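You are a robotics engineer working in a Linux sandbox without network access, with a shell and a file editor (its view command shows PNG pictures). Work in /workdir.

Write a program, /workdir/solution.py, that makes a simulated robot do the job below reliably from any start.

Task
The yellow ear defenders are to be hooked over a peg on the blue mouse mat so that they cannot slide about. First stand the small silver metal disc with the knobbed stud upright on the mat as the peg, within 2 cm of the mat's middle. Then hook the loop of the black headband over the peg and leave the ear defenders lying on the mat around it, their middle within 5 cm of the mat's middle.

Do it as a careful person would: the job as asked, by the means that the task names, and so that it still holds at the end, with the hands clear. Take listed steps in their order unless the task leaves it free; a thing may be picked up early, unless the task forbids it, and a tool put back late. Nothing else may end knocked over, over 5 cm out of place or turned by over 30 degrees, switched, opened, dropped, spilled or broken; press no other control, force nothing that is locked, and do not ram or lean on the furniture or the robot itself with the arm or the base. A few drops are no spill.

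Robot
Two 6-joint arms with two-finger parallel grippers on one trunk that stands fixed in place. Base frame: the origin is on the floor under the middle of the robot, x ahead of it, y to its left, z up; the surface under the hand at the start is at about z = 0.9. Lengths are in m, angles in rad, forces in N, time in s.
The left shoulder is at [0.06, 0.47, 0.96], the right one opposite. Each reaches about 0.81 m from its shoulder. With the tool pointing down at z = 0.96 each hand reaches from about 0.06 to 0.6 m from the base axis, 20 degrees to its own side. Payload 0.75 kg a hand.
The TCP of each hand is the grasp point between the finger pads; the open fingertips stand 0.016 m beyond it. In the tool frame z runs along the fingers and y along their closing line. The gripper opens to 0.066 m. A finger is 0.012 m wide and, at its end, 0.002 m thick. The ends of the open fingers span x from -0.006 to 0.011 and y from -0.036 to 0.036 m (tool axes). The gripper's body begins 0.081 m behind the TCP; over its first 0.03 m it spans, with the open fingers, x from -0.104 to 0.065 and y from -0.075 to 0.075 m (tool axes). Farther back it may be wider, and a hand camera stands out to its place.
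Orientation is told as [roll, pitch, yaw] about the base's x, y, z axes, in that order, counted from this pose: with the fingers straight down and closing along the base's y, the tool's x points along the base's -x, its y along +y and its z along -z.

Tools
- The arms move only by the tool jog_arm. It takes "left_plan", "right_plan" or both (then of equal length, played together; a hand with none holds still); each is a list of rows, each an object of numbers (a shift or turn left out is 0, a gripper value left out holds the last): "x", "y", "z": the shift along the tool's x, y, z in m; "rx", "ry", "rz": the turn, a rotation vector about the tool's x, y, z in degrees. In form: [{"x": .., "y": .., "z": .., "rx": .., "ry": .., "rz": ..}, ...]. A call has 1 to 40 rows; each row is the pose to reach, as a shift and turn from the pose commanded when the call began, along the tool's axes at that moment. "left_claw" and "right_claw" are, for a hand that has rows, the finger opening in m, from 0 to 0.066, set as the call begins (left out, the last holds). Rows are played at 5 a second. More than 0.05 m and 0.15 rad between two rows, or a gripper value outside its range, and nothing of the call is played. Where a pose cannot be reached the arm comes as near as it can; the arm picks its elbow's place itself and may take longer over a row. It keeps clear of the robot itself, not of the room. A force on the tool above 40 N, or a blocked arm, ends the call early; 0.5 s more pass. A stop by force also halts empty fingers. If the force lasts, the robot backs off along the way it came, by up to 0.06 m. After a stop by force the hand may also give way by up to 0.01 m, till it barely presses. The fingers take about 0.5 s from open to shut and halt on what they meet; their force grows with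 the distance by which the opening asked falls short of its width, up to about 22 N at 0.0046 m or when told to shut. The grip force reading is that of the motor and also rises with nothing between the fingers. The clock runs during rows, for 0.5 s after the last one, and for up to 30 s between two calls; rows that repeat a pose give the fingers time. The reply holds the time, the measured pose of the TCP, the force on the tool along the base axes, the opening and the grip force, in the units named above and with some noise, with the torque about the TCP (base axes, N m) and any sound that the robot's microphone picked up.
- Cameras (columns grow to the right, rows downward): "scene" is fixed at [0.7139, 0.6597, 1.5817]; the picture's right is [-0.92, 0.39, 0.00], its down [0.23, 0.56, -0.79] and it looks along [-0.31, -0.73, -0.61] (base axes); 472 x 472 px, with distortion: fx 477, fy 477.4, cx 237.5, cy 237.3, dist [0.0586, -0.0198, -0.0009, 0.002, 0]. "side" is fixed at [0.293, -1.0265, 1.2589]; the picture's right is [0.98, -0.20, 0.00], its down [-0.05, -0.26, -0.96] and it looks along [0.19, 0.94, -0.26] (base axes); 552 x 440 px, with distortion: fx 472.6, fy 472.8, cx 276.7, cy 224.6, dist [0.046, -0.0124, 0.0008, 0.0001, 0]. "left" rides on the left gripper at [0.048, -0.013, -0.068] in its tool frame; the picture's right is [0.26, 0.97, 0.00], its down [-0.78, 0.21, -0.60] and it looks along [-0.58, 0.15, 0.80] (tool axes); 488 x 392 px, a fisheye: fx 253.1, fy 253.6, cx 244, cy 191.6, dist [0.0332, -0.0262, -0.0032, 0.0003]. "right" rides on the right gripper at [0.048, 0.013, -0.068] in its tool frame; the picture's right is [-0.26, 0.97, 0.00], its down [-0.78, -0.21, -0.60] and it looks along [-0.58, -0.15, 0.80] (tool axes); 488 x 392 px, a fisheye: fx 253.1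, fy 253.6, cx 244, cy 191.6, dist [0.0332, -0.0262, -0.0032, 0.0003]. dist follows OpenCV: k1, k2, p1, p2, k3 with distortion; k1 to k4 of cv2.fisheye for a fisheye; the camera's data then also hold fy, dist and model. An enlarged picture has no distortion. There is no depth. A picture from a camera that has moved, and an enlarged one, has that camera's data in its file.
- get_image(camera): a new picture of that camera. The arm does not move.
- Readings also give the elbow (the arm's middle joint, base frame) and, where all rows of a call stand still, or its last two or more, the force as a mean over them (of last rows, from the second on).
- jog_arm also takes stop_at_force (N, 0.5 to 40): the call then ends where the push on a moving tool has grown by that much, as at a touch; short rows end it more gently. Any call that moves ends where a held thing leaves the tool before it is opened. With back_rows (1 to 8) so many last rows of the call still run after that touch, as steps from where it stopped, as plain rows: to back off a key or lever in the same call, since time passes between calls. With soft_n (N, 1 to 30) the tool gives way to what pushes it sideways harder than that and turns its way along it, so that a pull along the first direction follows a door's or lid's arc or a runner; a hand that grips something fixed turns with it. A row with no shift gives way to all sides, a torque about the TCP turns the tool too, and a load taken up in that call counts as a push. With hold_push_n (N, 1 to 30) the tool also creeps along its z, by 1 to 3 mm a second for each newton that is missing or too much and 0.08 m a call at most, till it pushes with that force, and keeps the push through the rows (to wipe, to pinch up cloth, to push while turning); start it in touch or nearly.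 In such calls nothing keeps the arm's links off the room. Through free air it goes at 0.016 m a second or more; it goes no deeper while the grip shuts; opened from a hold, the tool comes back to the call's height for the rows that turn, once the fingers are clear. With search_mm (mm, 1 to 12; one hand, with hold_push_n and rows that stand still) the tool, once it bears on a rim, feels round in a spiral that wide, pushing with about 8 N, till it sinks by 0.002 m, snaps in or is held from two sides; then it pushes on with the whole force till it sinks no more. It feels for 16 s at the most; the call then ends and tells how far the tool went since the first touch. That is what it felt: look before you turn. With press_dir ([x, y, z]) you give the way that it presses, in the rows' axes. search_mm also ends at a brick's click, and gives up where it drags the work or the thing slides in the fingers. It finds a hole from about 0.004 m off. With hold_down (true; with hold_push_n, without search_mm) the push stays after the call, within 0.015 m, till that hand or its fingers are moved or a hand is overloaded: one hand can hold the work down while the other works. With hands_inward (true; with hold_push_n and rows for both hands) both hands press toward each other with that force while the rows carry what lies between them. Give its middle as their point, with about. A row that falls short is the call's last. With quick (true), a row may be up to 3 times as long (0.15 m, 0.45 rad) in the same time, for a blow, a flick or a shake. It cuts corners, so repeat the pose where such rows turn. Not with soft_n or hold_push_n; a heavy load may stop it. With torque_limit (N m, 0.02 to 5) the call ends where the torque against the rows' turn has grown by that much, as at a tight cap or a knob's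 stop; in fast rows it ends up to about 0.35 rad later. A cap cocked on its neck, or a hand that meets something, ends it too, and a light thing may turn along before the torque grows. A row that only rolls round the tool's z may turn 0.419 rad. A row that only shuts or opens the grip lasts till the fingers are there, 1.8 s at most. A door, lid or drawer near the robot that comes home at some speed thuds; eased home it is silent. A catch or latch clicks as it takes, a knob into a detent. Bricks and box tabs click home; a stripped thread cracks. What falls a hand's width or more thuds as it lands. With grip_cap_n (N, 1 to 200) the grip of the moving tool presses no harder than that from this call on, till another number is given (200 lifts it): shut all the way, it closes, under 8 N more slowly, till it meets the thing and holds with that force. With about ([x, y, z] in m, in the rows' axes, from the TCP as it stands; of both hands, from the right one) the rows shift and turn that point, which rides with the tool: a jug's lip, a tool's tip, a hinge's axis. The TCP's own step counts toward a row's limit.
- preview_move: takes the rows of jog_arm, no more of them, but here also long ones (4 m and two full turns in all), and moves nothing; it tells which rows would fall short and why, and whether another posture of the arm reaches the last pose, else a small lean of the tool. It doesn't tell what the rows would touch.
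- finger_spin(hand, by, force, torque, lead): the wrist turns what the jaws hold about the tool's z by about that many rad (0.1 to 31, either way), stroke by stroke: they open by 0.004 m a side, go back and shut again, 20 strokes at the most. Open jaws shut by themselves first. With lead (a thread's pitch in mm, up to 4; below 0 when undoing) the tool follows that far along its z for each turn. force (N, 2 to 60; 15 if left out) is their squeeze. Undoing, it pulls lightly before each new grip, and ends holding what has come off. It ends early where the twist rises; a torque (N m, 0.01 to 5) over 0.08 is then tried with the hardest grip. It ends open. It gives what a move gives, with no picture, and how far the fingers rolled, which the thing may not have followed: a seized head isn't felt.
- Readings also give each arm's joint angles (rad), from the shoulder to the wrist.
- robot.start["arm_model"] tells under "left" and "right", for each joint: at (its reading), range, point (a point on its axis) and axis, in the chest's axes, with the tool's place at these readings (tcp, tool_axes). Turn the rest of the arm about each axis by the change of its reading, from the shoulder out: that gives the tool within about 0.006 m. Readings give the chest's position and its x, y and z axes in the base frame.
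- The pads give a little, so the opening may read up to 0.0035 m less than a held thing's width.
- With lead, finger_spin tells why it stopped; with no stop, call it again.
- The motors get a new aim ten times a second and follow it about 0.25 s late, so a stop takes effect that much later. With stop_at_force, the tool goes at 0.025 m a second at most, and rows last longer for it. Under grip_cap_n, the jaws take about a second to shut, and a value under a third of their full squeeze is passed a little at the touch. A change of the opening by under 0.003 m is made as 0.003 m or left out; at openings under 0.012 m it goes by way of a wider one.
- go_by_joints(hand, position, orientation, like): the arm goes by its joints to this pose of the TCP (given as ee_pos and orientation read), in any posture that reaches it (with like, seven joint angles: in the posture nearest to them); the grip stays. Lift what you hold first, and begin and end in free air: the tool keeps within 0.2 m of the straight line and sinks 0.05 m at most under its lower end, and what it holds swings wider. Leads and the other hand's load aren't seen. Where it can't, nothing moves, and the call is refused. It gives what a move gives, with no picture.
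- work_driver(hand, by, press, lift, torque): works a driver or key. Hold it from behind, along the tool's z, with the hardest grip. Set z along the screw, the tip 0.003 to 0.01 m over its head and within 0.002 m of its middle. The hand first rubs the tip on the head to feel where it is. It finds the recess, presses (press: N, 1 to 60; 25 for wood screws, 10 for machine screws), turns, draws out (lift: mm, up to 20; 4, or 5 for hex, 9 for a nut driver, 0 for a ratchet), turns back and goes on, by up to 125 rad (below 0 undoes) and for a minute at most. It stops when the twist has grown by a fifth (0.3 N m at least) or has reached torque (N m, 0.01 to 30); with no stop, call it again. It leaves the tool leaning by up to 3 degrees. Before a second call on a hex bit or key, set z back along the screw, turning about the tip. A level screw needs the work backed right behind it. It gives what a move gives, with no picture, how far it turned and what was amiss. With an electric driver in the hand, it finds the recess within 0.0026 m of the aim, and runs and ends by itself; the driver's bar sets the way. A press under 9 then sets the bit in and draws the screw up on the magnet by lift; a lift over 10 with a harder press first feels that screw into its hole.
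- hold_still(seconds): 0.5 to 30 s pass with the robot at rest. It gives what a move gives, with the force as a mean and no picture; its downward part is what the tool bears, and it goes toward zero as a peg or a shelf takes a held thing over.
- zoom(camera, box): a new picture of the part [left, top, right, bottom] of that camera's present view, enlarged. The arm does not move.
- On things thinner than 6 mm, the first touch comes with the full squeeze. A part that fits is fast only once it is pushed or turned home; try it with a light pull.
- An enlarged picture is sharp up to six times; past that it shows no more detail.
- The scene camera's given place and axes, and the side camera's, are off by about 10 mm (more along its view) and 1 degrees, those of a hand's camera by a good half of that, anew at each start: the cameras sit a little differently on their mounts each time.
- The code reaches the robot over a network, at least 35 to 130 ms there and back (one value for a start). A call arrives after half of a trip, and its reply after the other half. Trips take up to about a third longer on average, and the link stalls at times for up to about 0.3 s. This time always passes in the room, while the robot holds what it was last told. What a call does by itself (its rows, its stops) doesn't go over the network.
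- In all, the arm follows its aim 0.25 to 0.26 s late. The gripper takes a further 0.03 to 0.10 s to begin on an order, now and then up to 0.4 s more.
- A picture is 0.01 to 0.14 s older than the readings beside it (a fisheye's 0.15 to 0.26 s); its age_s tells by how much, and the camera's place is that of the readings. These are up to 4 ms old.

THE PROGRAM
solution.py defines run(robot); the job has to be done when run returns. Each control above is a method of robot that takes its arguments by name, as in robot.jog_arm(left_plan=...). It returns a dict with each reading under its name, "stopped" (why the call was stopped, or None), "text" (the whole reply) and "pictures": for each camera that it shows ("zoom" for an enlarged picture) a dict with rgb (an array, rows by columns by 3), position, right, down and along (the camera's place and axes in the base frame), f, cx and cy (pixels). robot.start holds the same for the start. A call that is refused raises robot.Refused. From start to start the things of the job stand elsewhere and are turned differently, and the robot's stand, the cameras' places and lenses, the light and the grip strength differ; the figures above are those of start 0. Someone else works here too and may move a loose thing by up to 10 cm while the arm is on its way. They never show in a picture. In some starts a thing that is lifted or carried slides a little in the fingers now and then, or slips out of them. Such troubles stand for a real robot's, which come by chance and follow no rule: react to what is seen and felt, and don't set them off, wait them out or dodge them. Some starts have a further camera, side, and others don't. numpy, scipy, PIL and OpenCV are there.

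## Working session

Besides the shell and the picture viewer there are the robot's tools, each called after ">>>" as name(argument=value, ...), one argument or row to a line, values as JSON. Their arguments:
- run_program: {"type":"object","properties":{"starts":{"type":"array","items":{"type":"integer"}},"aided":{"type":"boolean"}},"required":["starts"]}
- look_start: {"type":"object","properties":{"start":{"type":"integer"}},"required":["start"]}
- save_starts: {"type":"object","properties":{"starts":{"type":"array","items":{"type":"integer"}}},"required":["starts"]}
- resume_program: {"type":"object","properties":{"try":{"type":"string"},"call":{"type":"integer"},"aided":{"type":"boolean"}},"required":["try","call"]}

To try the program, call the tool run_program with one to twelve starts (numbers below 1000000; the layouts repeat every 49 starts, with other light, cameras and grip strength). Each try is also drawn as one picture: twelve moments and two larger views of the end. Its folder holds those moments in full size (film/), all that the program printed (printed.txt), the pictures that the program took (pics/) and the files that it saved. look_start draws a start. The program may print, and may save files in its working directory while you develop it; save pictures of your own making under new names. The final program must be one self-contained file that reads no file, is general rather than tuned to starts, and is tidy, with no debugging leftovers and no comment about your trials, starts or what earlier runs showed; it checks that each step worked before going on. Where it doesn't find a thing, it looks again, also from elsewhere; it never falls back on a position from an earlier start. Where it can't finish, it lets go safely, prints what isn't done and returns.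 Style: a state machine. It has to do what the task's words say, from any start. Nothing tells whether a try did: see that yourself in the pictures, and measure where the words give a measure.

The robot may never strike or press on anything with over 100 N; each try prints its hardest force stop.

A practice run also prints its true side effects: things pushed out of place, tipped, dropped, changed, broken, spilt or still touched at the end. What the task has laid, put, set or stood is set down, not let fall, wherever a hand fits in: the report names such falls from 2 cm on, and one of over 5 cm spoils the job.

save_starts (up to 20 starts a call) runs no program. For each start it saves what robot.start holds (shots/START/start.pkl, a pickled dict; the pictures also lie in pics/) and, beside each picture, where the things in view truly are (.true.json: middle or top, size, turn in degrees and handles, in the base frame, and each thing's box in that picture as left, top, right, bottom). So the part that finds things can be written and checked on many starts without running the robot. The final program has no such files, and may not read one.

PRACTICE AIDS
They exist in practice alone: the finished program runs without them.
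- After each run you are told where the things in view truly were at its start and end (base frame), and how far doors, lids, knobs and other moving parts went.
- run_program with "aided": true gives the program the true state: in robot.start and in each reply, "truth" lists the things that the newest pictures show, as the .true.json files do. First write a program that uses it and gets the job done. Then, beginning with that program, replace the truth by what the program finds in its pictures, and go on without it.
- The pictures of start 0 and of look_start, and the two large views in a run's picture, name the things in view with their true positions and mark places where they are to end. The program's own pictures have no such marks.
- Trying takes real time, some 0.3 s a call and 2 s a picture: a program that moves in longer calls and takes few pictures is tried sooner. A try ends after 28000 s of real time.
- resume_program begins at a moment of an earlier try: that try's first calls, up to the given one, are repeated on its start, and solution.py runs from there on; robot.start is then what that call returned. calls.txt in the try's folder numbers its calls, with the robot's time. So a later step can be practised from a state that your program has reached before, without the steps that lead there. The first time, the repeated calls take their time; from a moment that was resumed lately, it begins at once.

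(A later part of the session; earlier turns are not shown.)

```bash
cd /workdir && cat src/10_geometry.py src/20_models.py src/30_vision.py
```

```text
"""Stand the metal peg on the mouse mat, then hook the ear defenders' headband over it.

Things are found by fitting simple solid models to the pictures: coarsely with the fixed
cameras, finely with the camera of the hand that is about to act. A planner picks grips
that the arms can reach and, where no single arm reaches both ends of a carry, a place on
the bench at which the other arm takes over. A state machine runs and checks the steps.
"""
import copy
import functools
import itertools
from collections import namedtuple

import cv2
import numpy as np
from scipy.ndimage import map_coordinates
from scipy.spatial.transform import Rotation

BENCH = 0.9
DEG = np.pi / 180


# ---------------------------------------------------------------- poses (4 x 4 matrices)

def wrap(angle):
    return (angle + np.pi) % (2 * np.pi) - np.pi


def shift(x=0.0, y=0.0, z=0.0):
    x, y, z = np.broadcast_arrays(x, y, z)
    pose = np.tile(np.eye(4), x.shape + (1, 1))
    pose[..., :3, 3] = np.stack([x, y, z], -1)
    return pose


def turn(axis, angle):
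    i, j = {"x": (1, 2), "y": (2, 0), "z": (0, 1)}[axis]
    pose = np.tile(np.eye(4), np.shape(angle) + (1, 1))
    pose[..., i, i] = pose[..., j, j] = np.cos(angle)
    pose[..., j, i] = np.sin(angle)
    pose[..., i, j] = -np.sin(angle)
    return pose


def make_pose(rotation, position):
    pose = np.eye(4)
    pose[:3, :3] = rotation.as_matrix()
    pose[:3, 3] = position
    return pose


def nudge(rotvec, offset=(0.0, 0.0, 0.0)):
    return make_pose(Rotation.from_rotvec(rotvec), offset)


def inverse(pose):
    return np.linalg.inv(pose)


def apply(pose, points):
    """Points (n x 3) carried by one pose or by an array of poses."""
    return points @ np.swapaxes(pose[..., :3, :3], -1, -2) + pose[..., None, :3, 3]


def rotvec_of(pose):
    return Rotation.from_matrix(pose[:3, :3]).as_rotvec()


def lying(x, y, yaw, z=BENCH):
    return shift(x, y, z) @ turn("z", yaw)


def yaw_of(pose):
    return np.arctan2(pose[..., 1, 0], pose[..., 0, 0])


def spot(pose):
    return pose[..., :2, 3]


def gap(a, b):
    """Level distance between two poses."""
    return np.linalg.norm(spot(a) - spot(b), axis=-1)


def tipped(pose):
    """The turn about a level axis that would stand a pose upright."""
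    axis = np.cross(pose[:3, 2], [0, 0, 1])
    return axis * np.arccos(np.clip(pose[2, 2], -1, 1)) / (np.linalg.norm(axis) + 1e-12)


def turned_about(pivot, rotvec):
    return nudge(rotvec, pivot) @ shift(*-pivot)


def circle(radius, z, count=32):
    angles = np.linspace(0, 2 * np.pi, count, endpoint=False)
    return np.c_[radius * np.cos(angles), radius * np.sin(angles), np.full(count, z)]


# ---------------------------------------------------------------- shapes (lists of convex pieces)

YELLOW, BLUE, BLACK, SHADE, PLAIN = range(5)
Piece = namedtuple("Piece", "points colour part anchor flat")

MAT_HALF = np.array([0.15, 0.10])
MAT_THICKNESS = 0.004
PEG_RADIUS, PEG_HEIGHT, DISC_HEIGHT = 0.025, 0.044, 0.02
BEAKER_RADIUS, BEAKER_HEIGHT = 0.045, 0.11
BAND_RADIUS, BAND_HALF_WIDTH, BAND_END = 0.0545, 0.0164, 112 * DEG
# The ear defenders' frame lies on the bench under their middle, with y toward the band's crown.
# They rest on the cups and on the band's edge, so the band's own frame is pitched.
LOOP_Y = 0.037
BAND_FRAME = shift(0, 0, 0.0327) @ turn("x", -10.2 * DEG) @ shift(0, LOOP_Y, 0)


def solid(points, colour, part, anchor=None, flat=False):
    points = np.asarray(points, float)
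    return Piece(points, colour, part, points.mean(0) if anchor is None else np.asarray(anchor), flat)


def box(xs, ys, zs):
    return np.array([[x, y, z] for x in xs for y in ys for z in zs])


def mat_shape():
    corners = MAT_HALF * [[1, 1], [-1, 1], [-1, -1], [1, -1]]
    border = np.vstack([np.linspace(corners[k - 1], corners[k], 30, endpoint=False) for k in range(4)])
    return [solid(np.c_[border, np.full(len(border), z)], BLUE, "mat", flat=True) for z in (0, MAT_THICKNESS)]


def peg_shape():
    def drum(part, order, *rings):
        return solid(np.vstack([circle(*ring) for ring in rings]), PLAIN, part, (0, 0, 0.005 * order))

    return [drum("disc", 0, (PEG_RADIUS, 0.0005), (PEG_RADIUS, DISC_HEIGHT - 0.001)),
            drum("face", 1, (PEG_RADIUS - 0.0008, DISC_HEIGHT)),
            drum("neck", 2, (0.005, DISC_HEIGHT), (0.005, 0.034)),
            drum("knob", 3, (0.009, 0.0345), (0.009, PEG_HEIGHT - 0.001)),
            drum("top", 4, (0.0083, PEG_HEIGHT))]


def ears_shape():
    pieces = []
    oval = circle(1.0, 0.0, 28)[:, :2] * [0.05, 0.0406]
    cups = BAND_FRAME @ shift(0, -0.0838, 0)
    cushion = [(0.0127, 0.82), (0.0176, 1.0), (0.0277, 1.0)]
    shell = [(0.0277, 1.0), (0.0364, 0.984), (0.0517, 0.863), (0.0612, 0.467)]
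    for side in (-1, 1):
        for rings, colour, part, anchor in ((cushion, BLACK, "black", 0.02), (shell, YELLOW, f"shell{side}", 0.0354)):
            points = np.vstack([np.c_[np.full(len(oval), side * x), oval * size] for x, size in rings])
            pieces.append(solid(apply(cups, points), colour, part, apply(cups, np.array([[side * anchor, 0, 0]]))[0]))
    section = np.array([(side * depth, share * BAND_HALF_WIDTH) for side in (-1, 1)
                        for depth, share in ((0.0018, -1.0), (0.0035, -0.5), (0.0035, 0.5), (0.0018, 1.0))])
    slices = []
    for angle in np.linspace(-BAND_END, BAND_END, 17):
        taper = 0.45 if np.isclose(abs(angle), BAND_END) else 1.0
        radius = BAND_RADIUS + section[:, 0]
        slices.append(np.c_[0.985 * radius * np.sin(angle), 1.005 * radius * np.cos(angle), taper * section[:, 1]])
    for pair in zip(slices, slices[1:]):
        pieces.append(solid(apply(BAND_FRAME, np.vstack(pair)), BLACK, "black"))
    return pieces


def band_raised(poses, pitch):
    """Poses of the ear defenders, tipped about the cups so that the headband rises."""
    return poses @ shift(y=-0.05) @ turn("x", pitch) @ shift(y=0.05)


def off_loop(ears, peg):
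    """How far the peg is from the middle of the headband's loop."""
    return gap(ears @ shift(y=LOOP_Y), peg)


def finger_shape(opening):
    tip = np.vstack([box((-0.0023, 0.0073), (0, 0.002), (0.0183,)),
                     [[0.019, 0, -0.03], [0.018, 0.026, -0.033], [-0.021, 0, -0.035], [-0.01, 0.03, -0.035]]])
    knuckle = np.vstack([box((-0.021, 0.024), (0, 0.033), (-0.035,)), box((-0.033, 0.026), (0, 0.035), (-0.066,))])
    return [solid((points + [0, opening / 2, 0]) * [1, side, 1], BLACK, "hand")
            for side in (-1, 1) for points in (tip, knuckle)]


MAT, PEG, EARS = mat_shape(), peg_shape(), ears_shape()
BEAKER = [solid(circle(BEAKER_RADIUS - 0.003, BEAKER_HEIGHT), SHADE, "mouth")]
# In the tool frame: the gripper's body, and the brackets that stand out from it.
HAND_BOXES = [((-0.035, 0.035), (-0.075, 0.075), (-0.115, -0.068)),
              ((-0.04, 0.04), (-0.04, 0.04), (-0.22, -0.115)),
              ((0.035, 0.065), (-0.028, 0.028), (-0.095, -0.06)),
              ((-0.104, -0.035), (-0.028, 0.028), (-0.14, -0.088))]
# The fingertips' outline as the hand's camera sees it: x, distance from the pad, z.
TIP_LINES = np.array([[[0.0142, 0.0187, -0.018], [0.0073, 0.002, 0.0183]],
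                      [[0.0073, 0.0, 0.0183], [-0.0023, 0.0, 0.0183]],
                      [[-0.0023, 0.0, 0.0183], [-0.0153, 0.0036, -0.018]]])


# ---------------------------------------------------------------- pictures

def ramp(value, low, high):
    return np.clip((value - low) / (high - low), 0.0, 1.0)


def sample(image, uv):
    return map_coordinates(image, [uv[..., 1], uv[..., 0]], order=1, mode="nearest")


def look_up(image, uv, outside=0):
    column, row = np.moveaxis(np.rint(uv).astype(int), -1, 0)
    height, width = image.shape
    inside = (column >= 0) & (column < width) & (row >= 0) & (row < height)
    return np.where(inside, image[row.clip(0, height - 1), column.clip(0, width - 1)], outside)


class View:
    """A picture with its camera, a map per colour and a mask of what the robot hides."""

    def __init__(self, picture):
        axes = np.array([picture[name] for name in ("right", "down", "along")]).T
        self.pose = make_pose(Rotation.from_matrix(axes), picture["position"])
        self.focal = np.array([picture["f"], picture.get("fy", picture["f"])])
        self.centre = np.array([picture["cx"], picture["cy"]])
        self.dist = np.asarray(picture.get("dist", np.zeros(5)), float)
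        self.fisheye = picture.get("model") == "fisheye"
        rgb = cv2.GaussianBlur(np.asarray(picture["rgb"], np.float32), (0, 0), 0.7)
        self.size = rgb.shape[:2]
        red, green, blue = np.moveaxis(rgb / self.bench_colour(rgb), -1, 0)
        peak = np.maximum(np.maximum(red, green), blue)
        self.maps = {
            YELLOW: ramp((np.minimum(red, green) - blue) / (peak + 0.08), 0.12, 0.36) * ramp(peak, 0.15, 0.3),
            BLUE: ramp((blue - red) / (blue + 0.08), 0.18, 0.48) * ramp(blue, 0.15, 0.3),
            BLACK: 1 - ramp(peak, 0.25, 0.6),
            PLAIN: np.log(0.6 * red + 0.4 * green + 0.15),
        }
        self.maps[SHADE] = -2.5 * self.maps[PLAIN]
        self.maps[BLACK] *= 1 - np.maximum(self.maps[YELLOW], self.maps[BLUE])
        self.levelled = False
        self.hidden = np.zeros(self.size, np.uint8)
        if self.fisheye:
            rows, columns = np.indices(self.size)
            self.hidden[np.hypot(columns - self.centre[0], rows - self.centre[1]) > 0.99 * self.focal[0]] = 1

    @staticmethod
    def bench_colour(rgb):
        pixels = rgb[::3, ::3].reshape(-1, 3)
        pale = pixels[pixels.min(1) > 0.62 * pixels.max(1)]
        level = pale.sum(1)
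        return np.median(pale[level >= 0.72 * np.percentile(level, 95)], 0) + 1.0

    def pixels(self, points, pose=None):
        """Picture places of points given in the base frame, or in the frame of pose."""
        local = inverse(self.pose) if pose is None else inverse(self.pose) @ pose
        x, y, z = np.moveaxis(points @ local[:3, :3].T + local[:3, 3], -1, 0)
        k = self.dist
        if self.fisheye:
            radius = np.hypot(x, y) + 1e-12
            angle = np.arctan2(radius, z)
            s = np.minimum(angle, 1.25) ** 2
            scale = angle * (1 + s * (k[0] + s * (k[1] + s * (k[2] + s * k[3])))) / radius
            u, v = x * scale, y * scale
        else:
            x, y = x / np.maximum(z, 0.03), y / np.maximum(z, 0.03)
            s = np.minimum(x * x + y * y, 1.0)
            scale = 1 + s * (k[0] + s * (k[1] + s * k[4]))
            u = x * scale + 2 * k[2] * x * y + k[3] * (s + 2 * x * x)
            v = y * scale + 2 * k[3] * x * y + k[2] * (s + 2 * y * y)
        return np.stack([u, v], -1) * self.focal + self.centre

    def level(self, correction):
        self.pose, self.levelled = correction @ self.pose, True

    def shows(self, uv):
        return look_up(self.hidden, uv, outside=1) == 0

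    def scale_at(self, point):
        """Pixels per metre at a point."""
        return self.focal[0] / np.linalg.norm(point - self.pose[:3, 3])

    def hide(self, shape, pose, margin=3):
        mask = (draw(self, shape, pose)[0] > 0).astype(np.uint8)
        self.hidden |= cv2.dilate(mask, np.ones((2 * margin + 1, 2 * margin + 1), np.uint8))


# ---------------------------------------------------------------- fitting models to pictures

Edges = namedtuple("Edges", "points normals colours")
Fit = namedtuple("Fit", "values covariance score count")


def draw(view, shape, pose):
    """Paints the pieces far to near; gives their numbers per pixel and their rims in that order."""
    eye = (inverse(pose) @ view.pose)[:3, 3]
    numbers = np.zeros(view.size, np.uint8)
    rims = []
    for piece in sorted(shape, key=lambda piece: -np.linalg.norm(piece.anchor - eye)):
        uv = view.pixels(piece.points, pose).clip(-2e4, 2e4)
        rim = slice(None) if piece.flat else cv2.convexHull(uv.astype(np.float32), returnPoints=False)[:, 0]
        rims.append((piece, piece.points[rim], uv[rim]))
        cv2.fillPoly(numbers, [np.rint(uv[rim] * 16).astype(np.int32)], len(rims), shift=4)
    return numbers, rims


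def outline(view, shape, pose, spacing=2.5, masked=True):
    """Points along the edges that a shape should show in a picture."""
    numbers, rims = draw(view, shape, pose)
    parts = np.array([""] + [piece.part for piece, _, _ in rims])
    found = []
    for number, (piece, points, uv) in enumerate(rims, 1):
        steps = np.roll(uv, -1, 0) - uv
        lengths = np.linalg.norm(steps, axis=1) + 1e-9
        ends = np.cumsum(lengths)
        along = np.arange(spacing / 2, ends[-1], max(spacing, ends[-1] / 600))
        k = np.searchsorted(ends, along)
        share = (1 - (ends[k] - along) / lengths[k])[:, None]
        winding = np.sign(np.sum(uv[:, 0] * steps[:, 1] - uv[:, 1] * steps[:, 0]))
        normals = winding * steps[k, ::-1] * [1, -1] / lengths[k, None]
        at = uv[k] + share * steps[k]
        beyond = look_up(numbers, at + 1.8 * normals)
        seen = (look_up(numbers, at - normals) == number) & (beyond < number) & (parts[beyond] != piece.part)
        if masked:
            seen &= view.shows(at + 2 * normals) & view.shows(at - 2 * normals)
        places = points[k] + share * (np.roll(points, -1, 0) - points)[k]
        found.append((places[seen], normals[seen], np.full(seen.sum(), piece.colour)))
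    return Edges(*(np.concatenate(column) for column in zip(*found)))


def find_edges(view, uv, edges, reach):
    """For each edge point, how far along its normal the picture has such an edge, and how clearly."""
    steps = np.arange(-reach - 1, reach + 1.1, 0.5)
    line = uv[:, None] + steps[:, None] * edges.normals[:, None]
    fall = np.zeros((len(uv), len(steps) - 4))
    for colour in np.unique(edges.colours):
        chosen = edges.colours == colour
        profile = sample(view.maps[colour], line[chosen])
        drop = profile[:, :-4] - profile[:, 4:]
        fall[chosen] = np.abs(drop) / 0.07 if colour == PLAIN else drop / 0.25
    steps = steps[2:-2]
    fall *= view.shows(line[:, 2:-2])
    peak = (fall[:, 1:-1] >= fall[:, :-2]) & (fall[:, 1:-1] > fall[:, 2:])
    merit = np.tanh(fall[:, 1:-1] / 2) * (1 - 0.6 * (steps[1:-1] / reach) ** 2) * peak
    best, rows = merit.argmax(1) + 1, np.arange(len(uv))
    before, here, after = (fall[rows, best + k] for k in (-1, 0, 1))
    fraction = np.clip(0.5 * (before - after) / np.minimum(before - 2 * here + after, -1e-6), -0.5, 0.5)
    return steps[best] + 0.5 * fraction, ramp(here, 0.3, 1.0) * (merit.max(1) > 0)


def align(view, edges_at, place, start, mean, covariance, reaches):
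    """Finds the values for which the edges, posed by place(values), lie on the picture's edges.

    mean and covariance tell what is known beforehand; the score is the share of edges met.
    """
    values, prior = np.array(start, float), np.linalg.inv(covariance)
    for reach in reaches:
        edges = edges_at(place(values))
        if len(edges.points) < 12:
            return Fit(values, covariance, 0.0, 0)
        uv = view.pixels(edges.points, place(values))
        offsets, clarity = find_edges(view, uv, edges, reach)
        slopes = np.stack([((view.pixels(edges.points, place(values + step)) - uv) * edges.normals).sum(1)
                           for step in 1e-5 * np.eye(len(values))], 1) / 1e-5
        change = np.zeros(len(values))
        for tolerance in reach * np.array([0.8, 0.5, 0.3, 0.2]):
            misses = offsets - slopes @ change
            weights = clarity / (1 + (misses / max(tolerance, 0.6)) ** 2) ** 2 / max(1.5, 0.6 * reach) ** 2
            normal = slopes.T @ (weights[:, None] * slopes) + prior
            change = np.linalg.solve(normal, slopes.T @ (weights * offsets) + prior @ (mean - values))
        values = values + change
    limit = max(1.3, 0.0012 * view.scale_at(apply(place(values), edges.points).mean(0)))
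    met = clarity * (np.abs(offsets - slopes @ change) < limit)
    return Fit(values, np.linalg.inv(normal), float(met.mean()), len(met))
```

```bash
cd /workdir && cat src/40_search.py src/45_room.py src/50_arms.py
```

```text
# ---------------------------------------------------------------- finding things without a first guess

WORK_AREA = ((0.18, 0.86), (-0.55, 0.7))


def bench_grid(step, area=WORK_AREA):
    (x0, x1), (y0, y1) = area
    xs, ys = np.meshgrid(np.arange(x0, x1, step), np.arange(y0, y1, step), indexing="ij")
    return np.stack([xs, ys, np.full(xs.shape, BENCH)], -1)


def colour_patches(view, colour, height, least, step=0.005):
    """The patches of a colour on a level plane, largest first, each as its points."""
    grid = bench_grid(step) + [0, 0, height]
    uv = view.pixels(grid)
    mask = ((look_up(view.maps[colour], uv) > 0.6) & view.shows(uv)).astype(np.uint8)
    mask = cv2.morphologyEx(mask, cv2.MORPH_OPEN, np.ones((2, 2), np.uint8))
    joined = cv2.dilate(mask, np.ones((13, 13), np.uint8)) if colour == YELLOW else mask
    count, labels = cv2.connectedComponents(joined)
    patches = [grid[(labels == k) & (mask > 0)][:, :2] for k in range(1, count)]
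    return sorted((p for p in patches if len(p) * step ** 2 > least), key=len, reverse=True)


def guess_mat(view):
    """Poses at which a blue patch of about the mat's size lies."""
    guesses = []
    for patch in colour_patches(view, BLUE, MAT_THICKNESS, 0.015)[:4]:
        middle, sides, angle = cv2.minAreaRect(patch.astype(np.float32))
        for quarter in (0, 1):
            slack = MAT_HALF - np.roll(sides, quarter) / 2
            if slack.min() < -0.025:
                continue
            ways = [(0,) if s < 0.012 else (-s, s) for s in slack]
            base = lying(*middle, (angle + 90 * quarter) * DEG)
            guesses += [base @ shift(dx, dy) for dx in ways[0] for dy in ways[1]]
    return guesses


def paint(view, shape, pose):
    """Which colour each pixel should have; -1 beside the shape."""
    numbers, rims = draw(view, shape, pose)
    return np.array([-1] + [piece.colour for piece, _, _ in rims], np.int8)[numbers]


def guess_ears(view):
    """The poses at which the ear defenders best explain a yellow patch and the black next to it."""
    guesses = []
    for patch in colour_patches(view, YELLOW, 0.05, 0.001)[:2]:
        middle = np.r_[patch.mean(0), BENCH + 0.05]
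        around = view.pixels(np.vstack([middle + circle(0.2, z) for z in (-0.05, 0.04)]))
        low = np.clip(around.min(0), 0, np.array(view.size[::-1]) - 2).astype(int)
        high = np.maximum(around.max(0).astype(int), low + 2)
        window = np.s_[low[1]:high[1], low[0]:high[0]]
        shown = view.hidden[window] == 0
        merits = {YELLOW: (2.0 * view.maps[YELLOW][window] - 0.8) * shown,
                  BLACK: (view.maps[BLACK][window] - 0.6) * shown}
        span = max(2, int(0.045 * view.scale_at(middle)))
        level = view.pixels(middle + [[0.01, 0, 0], [0, 0.01, 0]]) - view.pixels(middle)
        for yaw in np.arange(0, 360, 15) * DEG:
            pose = lying(*middle[:2], yaw) @ shift(0, 0.045)
            colours = paint(view, EARS, pose)[window]
            total = sum(cv2.matchTemplate(np.pad(np.float32(merit), span), np.float32(colours == colour), cv2.TM_CCORR)
                        for colour, merit in merits.items())
            _, merit, _, corner = cv2.minMaxLoc(total)
            move = 0.01 * np.linalg.solve(level.T, np.array(corner, float) - span)
            guesses.append((merit, shift(*move) @ pose))
    return [pose for _, pose in sorted(guesses, key=lambda guess: -guess[0])[:4]]


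def guess_round(view, shape, area, floor, count):
    """The places in an area where the edges of an upright round shape are best met."""
    step = max(0.003, 1.6 / view.scale_at(np.r_[np.mean(area, axis=1), BENCH]))
    grid = bench_grid(step, area)
    grid[..., 2] = floor(grid)
    blur = cv2.GaussianBlur(view.maps[PLAIN], (0, 0), 0.8)
    slope = [cv2.Sobel(blur, cv2.CV_32F, *order) / 8 for order in ((1, 0), (0, 1))]
    merits = np.zeros(grid.shape[:2], np.float32)
    eye = view.pose[:3, 3]
    block = max(4, int(0.12 * (eye[2] - BENCH) / step))
    for i in range(0, grid.shape[0], block):
        for j in range(0, grid.shape[1], block):
            places = grid[i:i + block, j:j + block]
            middle = places.mean((0, 1))
            if not view.shows(view.pixels(places + [0, 0, 0.02])).any():
                continue
            edges = outline(view, shape, shift(*middle), max(2.0, 0.008 * view.scale_at(middle)), masked=False)
            if len(edges.points) < 12:
                continue
            uv = view.pixels(places[..., None, :] + edges.points)
            du, dv = (look_up(part, uv) for part in slope)
            across = du * edges.normals[:, 0] + dv * edges.normals[:, 1]
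            across = np.where(edges.colours == PLAIN, np.abs(across), across)
            along = np.abs(du * edges.normals[:, 1] - dv * edges.normals[:, 0])
            seen = view.shows(uv)
            met = np.clip((across - 1.5 * along) / (np.abs(across) + along + 0.012), -0.3, 1.0) * seen
            merits[i:i + block, j:j + block] = met.sum(-1) / np.maximum(seen.sum(-1), 0.6 * len(edges.points))
    peaks = (merits == cv2.dilate(merits, np.ones((9, 9), np.uint8))) & (merits > 0.12)
    order = np.argsort(-merits[peaks])[:count]
    return [shift(*place) for place in grid[peaks][order]]


def find_mount(view, tool, opening):
    """The hand camera's true pose in the tool frame, from where it sees the two fingertips."""
    shares = np.linspace(0.12, 0.88, 12)[:, None, None]
    lines = (TIP_LINES[:, 0] + shares * (TIP_LINES[:, 1] - TIP_LINES[:, 0]) + [0, opening / 2, 0]).reshape(-1, 3)
    onward = np.tile(TIP_LINES[:, 1] - TIP_LINES[:, 0], (len(shares), 1)) * 0.01
    sides = np.repeat([-1, 1], len(lines))[:, None]
    mirror = np.c_[np.ones(len(sides)), sides, np.ones(len(sides))]
    points, onward = np.tile(lines, (2, 1)) * mirror, np.tile(onward, (2, 1)) * mirror
    heading = view.pixels(points + onward, tool) - view.pixels(points, tool)
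    normals = sides * heading[:, ::-1] * [-1, 1] / np.linalg.norm(heading, axis=1, keepdims=True)
    edges = Edges(points, normals, np.full(len(points), SHADE))
    told = inverse(tool) @ view.pose

    def place(values):
        return view.pose @ nudge(values[:3], values[3:]) @ inverse(told)

    aside = np.arange(-0.016, 0.0161, 0.001)
    moves = np.stack(np.meshgrid(aside, aside, np.arange(-0.027, 0.03, 0.003)), -1).reshape(-1, 3)
    uv = view.pixels(points[::2] + (moves @ told[:3, :3].T)[:, None], tool)
    light = view.maps[PLAIN]
    contrast = np.clip(look_up(light, uv + 3 * normals[::2]) - look_up(light, uv - 3 * normals[::2]), -0.3, 1.0)
    spread = np.diag([0.007] * 3 + [0.005, 0.005, 0.009]) ** 2
    fit = align(view, lambda pose: edges, place, np.r_[0, 0, 0, moves[contrast.mean(1).argmax()]],
                np.zeros(6), spread, (5, 4, 3, 3))
    return told @ inverse(nudge(fit.values[:3], fit.values[3:])), fit.score


def fit_lying(view, shape, guess, pivot, doubt, reaches):
    """Fits a thing that lies level, together with the camera's errors in aim (about pivot) and height.

    doubt is the covariance of x, y, yaw, the three errors in aim and the one in height.
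    Gives the thing's pose, the correction of the camera's pose and the fit.
    """
    def thing(values):
        return shift(*values[:2]) @ guess @ turn("z", values[2])

    def correction(values):
        return nudge(values[3:6], pivot + [0, 0, values[6]]) @ shift(*-pivot)

    def pictured(values):
        return inverse(correction(values)) @ thing(values)

    fit = align(view, lambda pose: outline(view, shape, pose), pictured, np.zeros(7), np.zeros(7), doubt, reaches)
    return thing(fit.values), correction(fit.values), fit


# ---------------------------------------------------------------- tests that a fit is the thing
# Each gives a backing: 0 where the picture speaks against the fit, 1 or more where it bears it out.

DECISIVE = 2.0
PEG_FACE = np.vstack([circle(radius, DISC_HEIGHT) for radius in (0.012, 0.017, 0.021)])


def colour_share(view, colour, points, pose, least=10):
    """The share of the points in view that have a colour; undefined where too few are in view."""
    uv = view.pixels(points, pose)
    values = look_up(view.maps[colour], uv[view.shows(uv)])
    return np.mean(values > 0.6) if len(values) >= least else np.nan


def beaker_backing(view, beaker):
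    """The camera has to look steeply into a mouth that is darker than what lies around it."""
    x, y, z = view.pose[:3, 3] - beaker[:3, 3] - [0, 0, BEAKER_HEIGHT]
    inner, outer = (view.pixels(circle(share * BEAKER_RADIUS, BEAKER_HEIGHT), beaker) for share in (0.6, 1.25))
    seen = view.shows(inner) & view.shows(outer)
    steps = look_up(view.maps[PLAIN], outer) - look_up(view.maps[PLAIN], inner)
    return float(np.hypot(x, y) < 1.5 * z and seen.sum() > 8 and np.percentile(steps[seen], 25) > 0.15)


def peg_backing(view, peg):
    """The peg does not stand on the robot's black frame. On the mat it mirrors the blue, but its face stands out."""
    if colour_share(view, BLACK, circle(1.6 * PEG_RADIUS, 0.01), peg) > 0.6:
        return 0.0
    grey = colour_share(view, BLUE, PEG_FACE, peg) + colour_share(view, YELLOW, PEG_FACE, peg) < 0.15
    ringed = colour_share(view, BLUE, circle(1.35 * PEG_RADIUS, DISC_HEIGHT), peg) > 0.65
    return DECISIVE if grey and ringed else 1.0


def ears_backing(view, ears):
    """The cups fit just as well back to front, so the headband has to show dark where the fit has it."""
    angles = np.linspace(-100, 100, 21) * DEG
    uv = view.pixels(BAND_RADIUS * np.c_[np.sin(angles), np.cos(angles), 0 * angles], ears @ BAND_FRAME)
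    cups = draw(view, EARS[:4], ears)[0]
    uv = uv[view.shows(uv) & (look_up(cups, uv) == 0)]
    around = np.vstack([np.zeros(3), circle(0.005 * view.scale_at(ears[:3, 3]), 0.0, 8)])[:, :2]
    dark = look_up(view.maps[BLACK], uv[:, None] + around).max(1) > 0.5
    surplus = dark.sum() - (~dark).sum()
    return 1 + 0.02 * (surplus - 3) if surplus > -4 else 0.0


# ---------------------------------------------------------------- room around things

@functools.lru_cache(maxsize=None)
def hand_points(opening):
    """Points on the outside of a hand, in the tool frame."""
    points = []
    for piece in finger_shape(opening)[::2]:
        points += [np.linspace(*piece.points[[tip, root]], 5) for tip, root in ((0, 6), (1, 7), (2, 4), (3, 5))]
    points += [piece.points[4:] for piece in finger_shape(opening)[1::2]]
    for xs, ys, zs in HAND_BOXES:
        points.append(box(np.linspace(*xs, 3), np.linspace(*ys, 5 if ys[1] > 0.05 else 2), zs))
    return np.vstack(points)


def off_drum(points, radius, height):
    beside, above = np.hypot(points[..., 0], points[..., 1]) - radius, points[..., 2] - height
    return np.where((beside > 0) & (above > 0), np.hypot(beside, above), np.maximum(beside, above))


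def off_peg(points):
    return np.minimum(off_drum(points, PEG_RADIUS, DISC_HEIGHT), off_drum(points, 0.011, PEG_HEIGHT))


def off_beaker(points):
    return off_drum(points, BEAKER_RADIUS + 0.02, BEAKER_HEIGHT + 0.01)


def off_cups(points):
    x, y, z = np.moveaxis(points - [0, -0.046, 0.045], -1, 0)
    size = ((x / 0.063) ** 4 + ((y / 0.05) ** 2 + (z / 0.04) ** 2) ** 2) ** 0.25 + 1e-9
    return np.sqrt(x * x + y * y + z * z) * (1 - 1 / size)


def off_ears(points):
    x, y, z = np.moveaxis(points - [0, LOOP_Y, 0], -1, 0)
    return np.minimum(off_cups(points), np.maximum(np.abs(np.hypot(x, y) - BAND_RADIUS) - 0.005, z - 0.047)) - 0.008


# For each thing: how far around it room is measured, and the distance of points in its own frame.
DISTANCES = {"peg": (0.09, off_peg), "beaker": (0.17, off_beaker), "ears": (0.17, off_ears)}


def without(things, name):
    return {other: pose for other, pose in things.items() if other != name}


def clearance(points, things):
    """The least distance of each set of points (... x n x 3) from the things that stand up from the bench."""
    least = np.full(points.shape[:-1], 0.1)
    for name in DISTANCES.keys() & things.keys():
        (x, y, z), (span, distance) = things[name][:3, 3], DISTANCES[name]
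        near = (np.abs(points[..., 0] - x) < span) & (np.abs(points[..., 1] - y) < span) & (points[..., 2] < z + span)
        least[near] = np.minimum(least[near], distance(apply(inverse(things[name]), points[near])))
    return least.min(-1)


def mat_overhang(mat, points):
    """How far points lie beyond the mat's edge; below zero on it."""
    return (np.abs(apply(inverse(mat), points)[..., :2]) - MAT_HALF).max(-1)


def floor_under(things, points):
    on_mat = mat_overhang(things["mat"], points) < 0 if "mat" in things else np.zeros(points.shape[:-1])
    return BENCH + MAT_THICKNESS * on_mat


# ---------------------------------------------------------------- the arms

SHOULDERS = {"left": np.array([0.06, 0.47, 0.96]), "right": np.array([0.06, -0.47, 0.96])}
UPPER_ARM, FOREARM, HAND_LENGTH = np.array([0.0595, 0.0, 0.3]), 0.3, 0.2
UPPER_LENGTH, UPPER_BEND = np.linalg.norm(UPPER_ARM), np.arctan2(UPPER_ARM[0], UPPER_ARM[2])
# The joint ranges that are used: inside the real ones, off the straight wrist, and off the stretched
# elbow, where the joints' friction reads as a large force.
JOINT_LOW = np.array([-2.0, -1.2, 0.61, -1.8, 0.3, -2.88])
JOINT_HIGH = np.array([2.0, 1.16, 2.7, 1.8, 2.08, 2.88])
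COMMAND_LOW = np.array([-3.0, -1.8, 0.33, -3.0, 0.1, -3.04])
COMMAND_HIGH = np.array([3.0, 1.215, 3.0, 3.0, 2.19, 3.04])
TRIM_GAIN = np.array([0.5, 0.8, 0.6, 0.3, 0.3, 0.3])
WIDE_OPEN = 0.066


def link_poses(side, joints):
    """The poses of the elbow, the wrist and the tool."""
    q = np.moveaxis(joints, -1, 0)
    elbow = shift(*SHOULDERS[side]) @ turn("z", q[0]) @ turn("y", q[1]) @ shift(*UPPER_ARM) @ turn("y", q[2])
    wrist = elbow @ shift(z=FOREARM) @ turn("z", q[3]) @ turn("y", q[4])
    return elbow, wrist, wrist @ shift(z=HAND_LENGTH) @ turn("z", q[5])


def joints_for(side, tool):
    """The joint angles for tool poses; out of reach, the elbow comes out stretched."""
    x, y, z = np.moveaxis(tool[..., :3, 3] - HAND_LENGTH * tool[..., :3, 2] - SHOULDERS[side], -1, 0)
    cosine = (x * x + y * y + z * z - UPPER_LENGTH ** 2 - FOREARM ** 2) / (2 * UPPER_LENGTH * FOREARM)
    fold = np.arccos(cosine.clip(-1, 1))
    swing = np.arctan2(y, x)
    lift = (np.arctan2(np.hypot(x, y), z) - UPPER_BEND
            - np.arctan2(FOREARM * np.sin(fold), UPPER_LENGTH + FOREARM * np.cos(fold)))
    elbow = fold + UPPER_BEND
    wrist = turn("y", -lift - elbow) @ turn("z", -swing) @ tool
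    return np.stack([swing, lift, elbow, np.arctan2(wrist[..., 1, 2], wrist[..., 0, 2]),
                     np.arccos(wrist[..., 2, 2].clip(-1, 1)), np.arctan2(wrist[..., 2, 1], -wrist[..., 2, 0])], -1)


def slack(joints):
    """How far the joint that is nearest to an end of its range lies inside it."""
    return np.minimum(joints - JOINT_LOW, JOINT_HIGH - joints).min(-1)


def joint_lag(side, joints, rising):
    """By how much sag and friction keep each joint off its command, as it rises or falls."""
    reach = np.linalg.norm(spot(link_poses(side, joints)[2]) - SHOULDERS[side][:2])
    return np.where(rising, [-0.003, 0.014 * reach, 0.001, 0, 0, 0], [0.003, 0.085 * reach, 0.014, 0, 0, 0])


def straight(start, end, step=0.02, angle=0.1):
    """Poses along a straight line, turning the short way."""
    rotvec = rotvec_of(inverse(start) @ end)
    offset = end[:3, 3] - start[:3, 3]
    count = int(max(np.linalg.norm(offset) / step, np.linalg.norm(rotvec) / angle)) + 1
    shares = np.arange(1, count + 1) / count
    return np.array([shift(*share * offset) @ start @ nudge(share * rotvec) for share in shares])


def by_joints(side, start, end):
    """Joint angles from start to end, in steps that the arm takes in one row."""
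    moved = np.linalg.norm(np.diff(link_poses(side, np.linspace(start, end, 9))[2][:, :3, 3], axis=0), axis=1).sum()
    return np.linspace(start, end, int(max(moved / 0.035, np.abs(end - start).max() / 0.11)) + 2)


class Setback(Exception):
    """A step did not go as planned."""


class Arm:
    """One arm. Poses given to it are true ones: it allows for what its camera has shown of its errors."""

    def __init__(self, robot, readings, side):
        self.robot, self.readings, self.side = robot, readings, side
        self.aim = self.reading
        self.trim = np.zeros(6)
        self.rising = np.ones(6, bool)
        self.tilt = np.zeros(3)
        self.tilt_doubt = 0.07
        self.rise = 0.0
        self.told_mount = self.mount = None
        self.mount_score = -1.0
        self.shunned = []

    @property
    def reading(self):
        rotation = Rotation.from_euler("xyz", self.readings[self.side + "_orientation"])
        return make_pose(rotation, self.readings[self.side + "_ee_pos"]) @ turn("y", np.pi)

    @property
    def opening(self):
        return self.readings[self.side + "_grip_width"]

    @property
    def pose(self):
        return self.true_pose(self.reading)

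    def roll(self, tool):
        return turn("z", joints_for(self.side, tool)[..., 5])

    def true_pose(self, reading):
        """The hand's error in aim arises before the last joint, so it does not roll with the tool."""
        roll = self.roll(reading)
        return shift(z=self.rise) @ reading @ inverse(roll) @ nudge(self.tilt) @ roll

    def joints(self, pose):
        """The joint angles that read when the tool truly has this pose."""
        roll = self.roll(pose)
        return joints_for(self.side, shift(z=-self.rise) @ pose @ inverse(roll) @ nudge(-self.tilt) @ roll)

    def correct(self, correction):
        """Takes in how the hand's true pose differs from the believed one."""
        pose, roll = correction @ self.pose, self.roll(self.reading)
        self.tilt = rotvec_of(roll @ inverse(self.reading) @ pose @ inverse(roll))
        self.rise = pose[2, 3] - self.reading[2, 3]
        self.tilt_doubt = 0.025

    def eased(self, pose):
        """The pose, leaned a little toward the shoulder where the elbow would else be stretched."""
        axis = np.cross(SHOULDERS[self.side] - pose[:3, 3], pose[:3, 2])
        for angle in np.arange(0, 12, 0.5) * DEG:
            leaned = turned_about(pose[:3, 3], angle * axis / np.linalg.norm(axis)) @ pose
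            if self.joints(leaned)[2] > JOINT_LOW[2] - 0.03:
                return leaned
        return pose

    def outside(self, tools, opening):
        """Points on the hand and under the forearm, for each of the tool's poses."""
        elbow, wrist, _ = link_poses(self.side, self.joints(tools))
        forearm = np.linspace(wrist[..., :3, 3], elbow[..., :3, 3], 6, axis=-2) - [0, 0, 0.035]
        return np.concatenate([apply(tools, hand_points(opening)), forearm], -2)

    def shape(self):
        """The room that the arm takes up, in the base frame."""
        elbow, wrist, _ = link_poses(self.side, joints_for(self.side, self.reading))
        ends = [SHOULDERS[self.side] - [0, 0, 0.05], elbow[:3, 3], wrist[:3, 3]]
        around = box(*[(-0.04, 0.04)] * 3)
        pieces = [np.vstack([a + around, b + around]) for a, b in zip(ends, ends[1:])]
        pieces += [apply(self.pose, box(*sides)) for sides in HAND_BOXES]
        pieces += [apply(self.pose, piece.points) for piece in finger_shape(self.opening)]
        return [solid(points, BLACK, "arm") for points in pieces]

    def call(self, name, **arguments):
        reply = getattr(self.robot, name)(**arguments)
        self.readings.update(reply)
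        return reply

    def play(self, aims, opening=None, **options):
        """Sends commanded poses as rows. Gives why they were stopped, if they were."""
        claw = {} if opening is None else {self.side + "_claw": float(opening)}
        for first in range(0, len(aims), 40):
            batch = aims[first:first + 40]
            rows = [dict(zip(("x", "y", "z", "rx", "ry", "rz"), map(float, np.r_[step[:3, 3], rotvec_of(step) / DEG])))
                    for step in inverse(self.aim) @ batch]
            stopped = self.call("jog_arm", **{self.side + "_plan": rows}, **claw, **options)["stopped"]
            self.aim = self.reading if stopped else batch[-1]
            if stopped:
                self.trim[:] = 0
                return stopped
        return None

    def drive(self, path, opening=None, touching=False):
        """Moves through joint angles, leading each joint's command by its lag."""
        last = start = joints_for(self.side, self.reading)
        if slack(path).min() < min(slack(start), 0) - 0.18:
            raise Setback(f"the {self.side} arm does not reach there")
        aims = [self.aim]
        for joints in path:
            moving = np.abs(joints - last) > 0.002
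            self.rising = np.where(moving, joints > last, self.rising)
            last = np.where(moving, joints, last)
            command = (joints - joint_lag(self.side, joints, self.rising) - self.trim).clip(COMMAND_LOW, COMMAND_HIGH)
            aims.extend(straight(aims[-1], link_poses(self.side, command)[2], 0.048, 0.145))
        stopped = self.play(np.array(aims[1:] + aims[-1:]), opening)
        if stopped:
            raise Setback(stopped)
        if not touching:
            reached = joints_for(self.side, self.reading)
            misses = (reached - path[-1]) * (np.abs(path[-1] - start) > 0.002)
            self.trim = (self.trim + TRIM_GAIN * misses).clip(-0.03, 0.03)

    def follow(self, poses, opening=None, touching=False):
        self.drive(self.joints(np.array([self.eased(pose) for pose in poses])), opening, touching)

    def move(self, pose, opening=None, step=0.02, within=0.003):
        """Goes straight to a pose, and corrects what is left of the way."""
        self.follow(straight(self.pose, pose, step), opening)
        for _ in range(3):
            if np.linalg.norm(self.pose[:3, 3] - pose[:3, 3]) < within:
                break
            self.follow(pose[None])

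    def travel(self, pose, things, opening=WIDE_OPEN):
        """Takes the empty hand to a pose by its joints, raising the arm where something is in the way."""
        path = by_joints(self.side, joints_for(self.side, self.reading), self.joints(self.eased(pose)))
        raises = np.arange(0, 0.6, 0.04)
        tools = self.true_pose(link_poses(self.side, path[:, None] - raises[:, None] * np.eye(6)[1])[2])
        points = self.outside(tools, WIDE_OPEN)
        room = np.minimum(clearance(points, things), points[..., 2].min(-1) - BENCH - 0.02)
        needed = raises[np.argmax((room > 0.035) | (raises == raises[-1]), axis=1)]
        needed = (needed - 0.04 * np.abs(np.subtract.outer(*[np.arange(len(path))] * 2))).max(1)
        raised = path - needed[:, None] * np.eye(6)[1]
        self.drive(np.vstack([by_joints(self.side, path[0], raised[0])[1:], raised[1:],
                              by_joints(self.side, raised[-1], path[-1])[1:]]), opening)

    def set_opening(self, opening, rows=4, **options):
        self.play(np.array([self.aim] * rows), opening, **options)

    def take_view(self):
        """A picture from the hand's camera, posed as truly as is known, with the fingers masked."""
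        view = View(self.call("get_image", camera=self.side)["pictures"][self.side])
        if self.told_mount is None:
            self.told_mount = inverse(self.reading) @ view.pose
        reading = view.pose @ inverse(self.told_mount)
        if self.mount is None or self.opening > 0.06:
            mount, score = find_mount(view, reading, self.opening)
            if score > self.mount_score:
                self.mount, self.mount_score = mount, score
        view.pose = self.true_pose(reading) @ self.mount
        view.hide(finger_shape(self.opening), self.true_pose(reading))
        return view

    def tool_in(self, view):
        """Where the tool was when a picture was taken."""
        return view.pose @ inverse(self.mount)


def pointing(side, place, lean, roll=0.0):
    """The tool at a place, its fingers leaning away from the shoulder and its camera on the shoulder's side."""
    bearing = np.arctan2(*(place[:2] - SHOULDERS[side][:2])[::-1])
    return shift(*place) @ turn("z", bearing) @ turn("y", np.pi - lean) @ turn("z", roll)


def overlooking(side, inward, reach, height, lean):
    """High over the bench with the camera on it; the place is told from the shoulder, swung inward by an angle."""
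    bearing = -np.sign(SHOULDERS[side][1]) * inward
    return pointing(side, SHOULDERS[side] + [reach * np.cos(bearing), reach * np.sin(bearing), height], lean)
```

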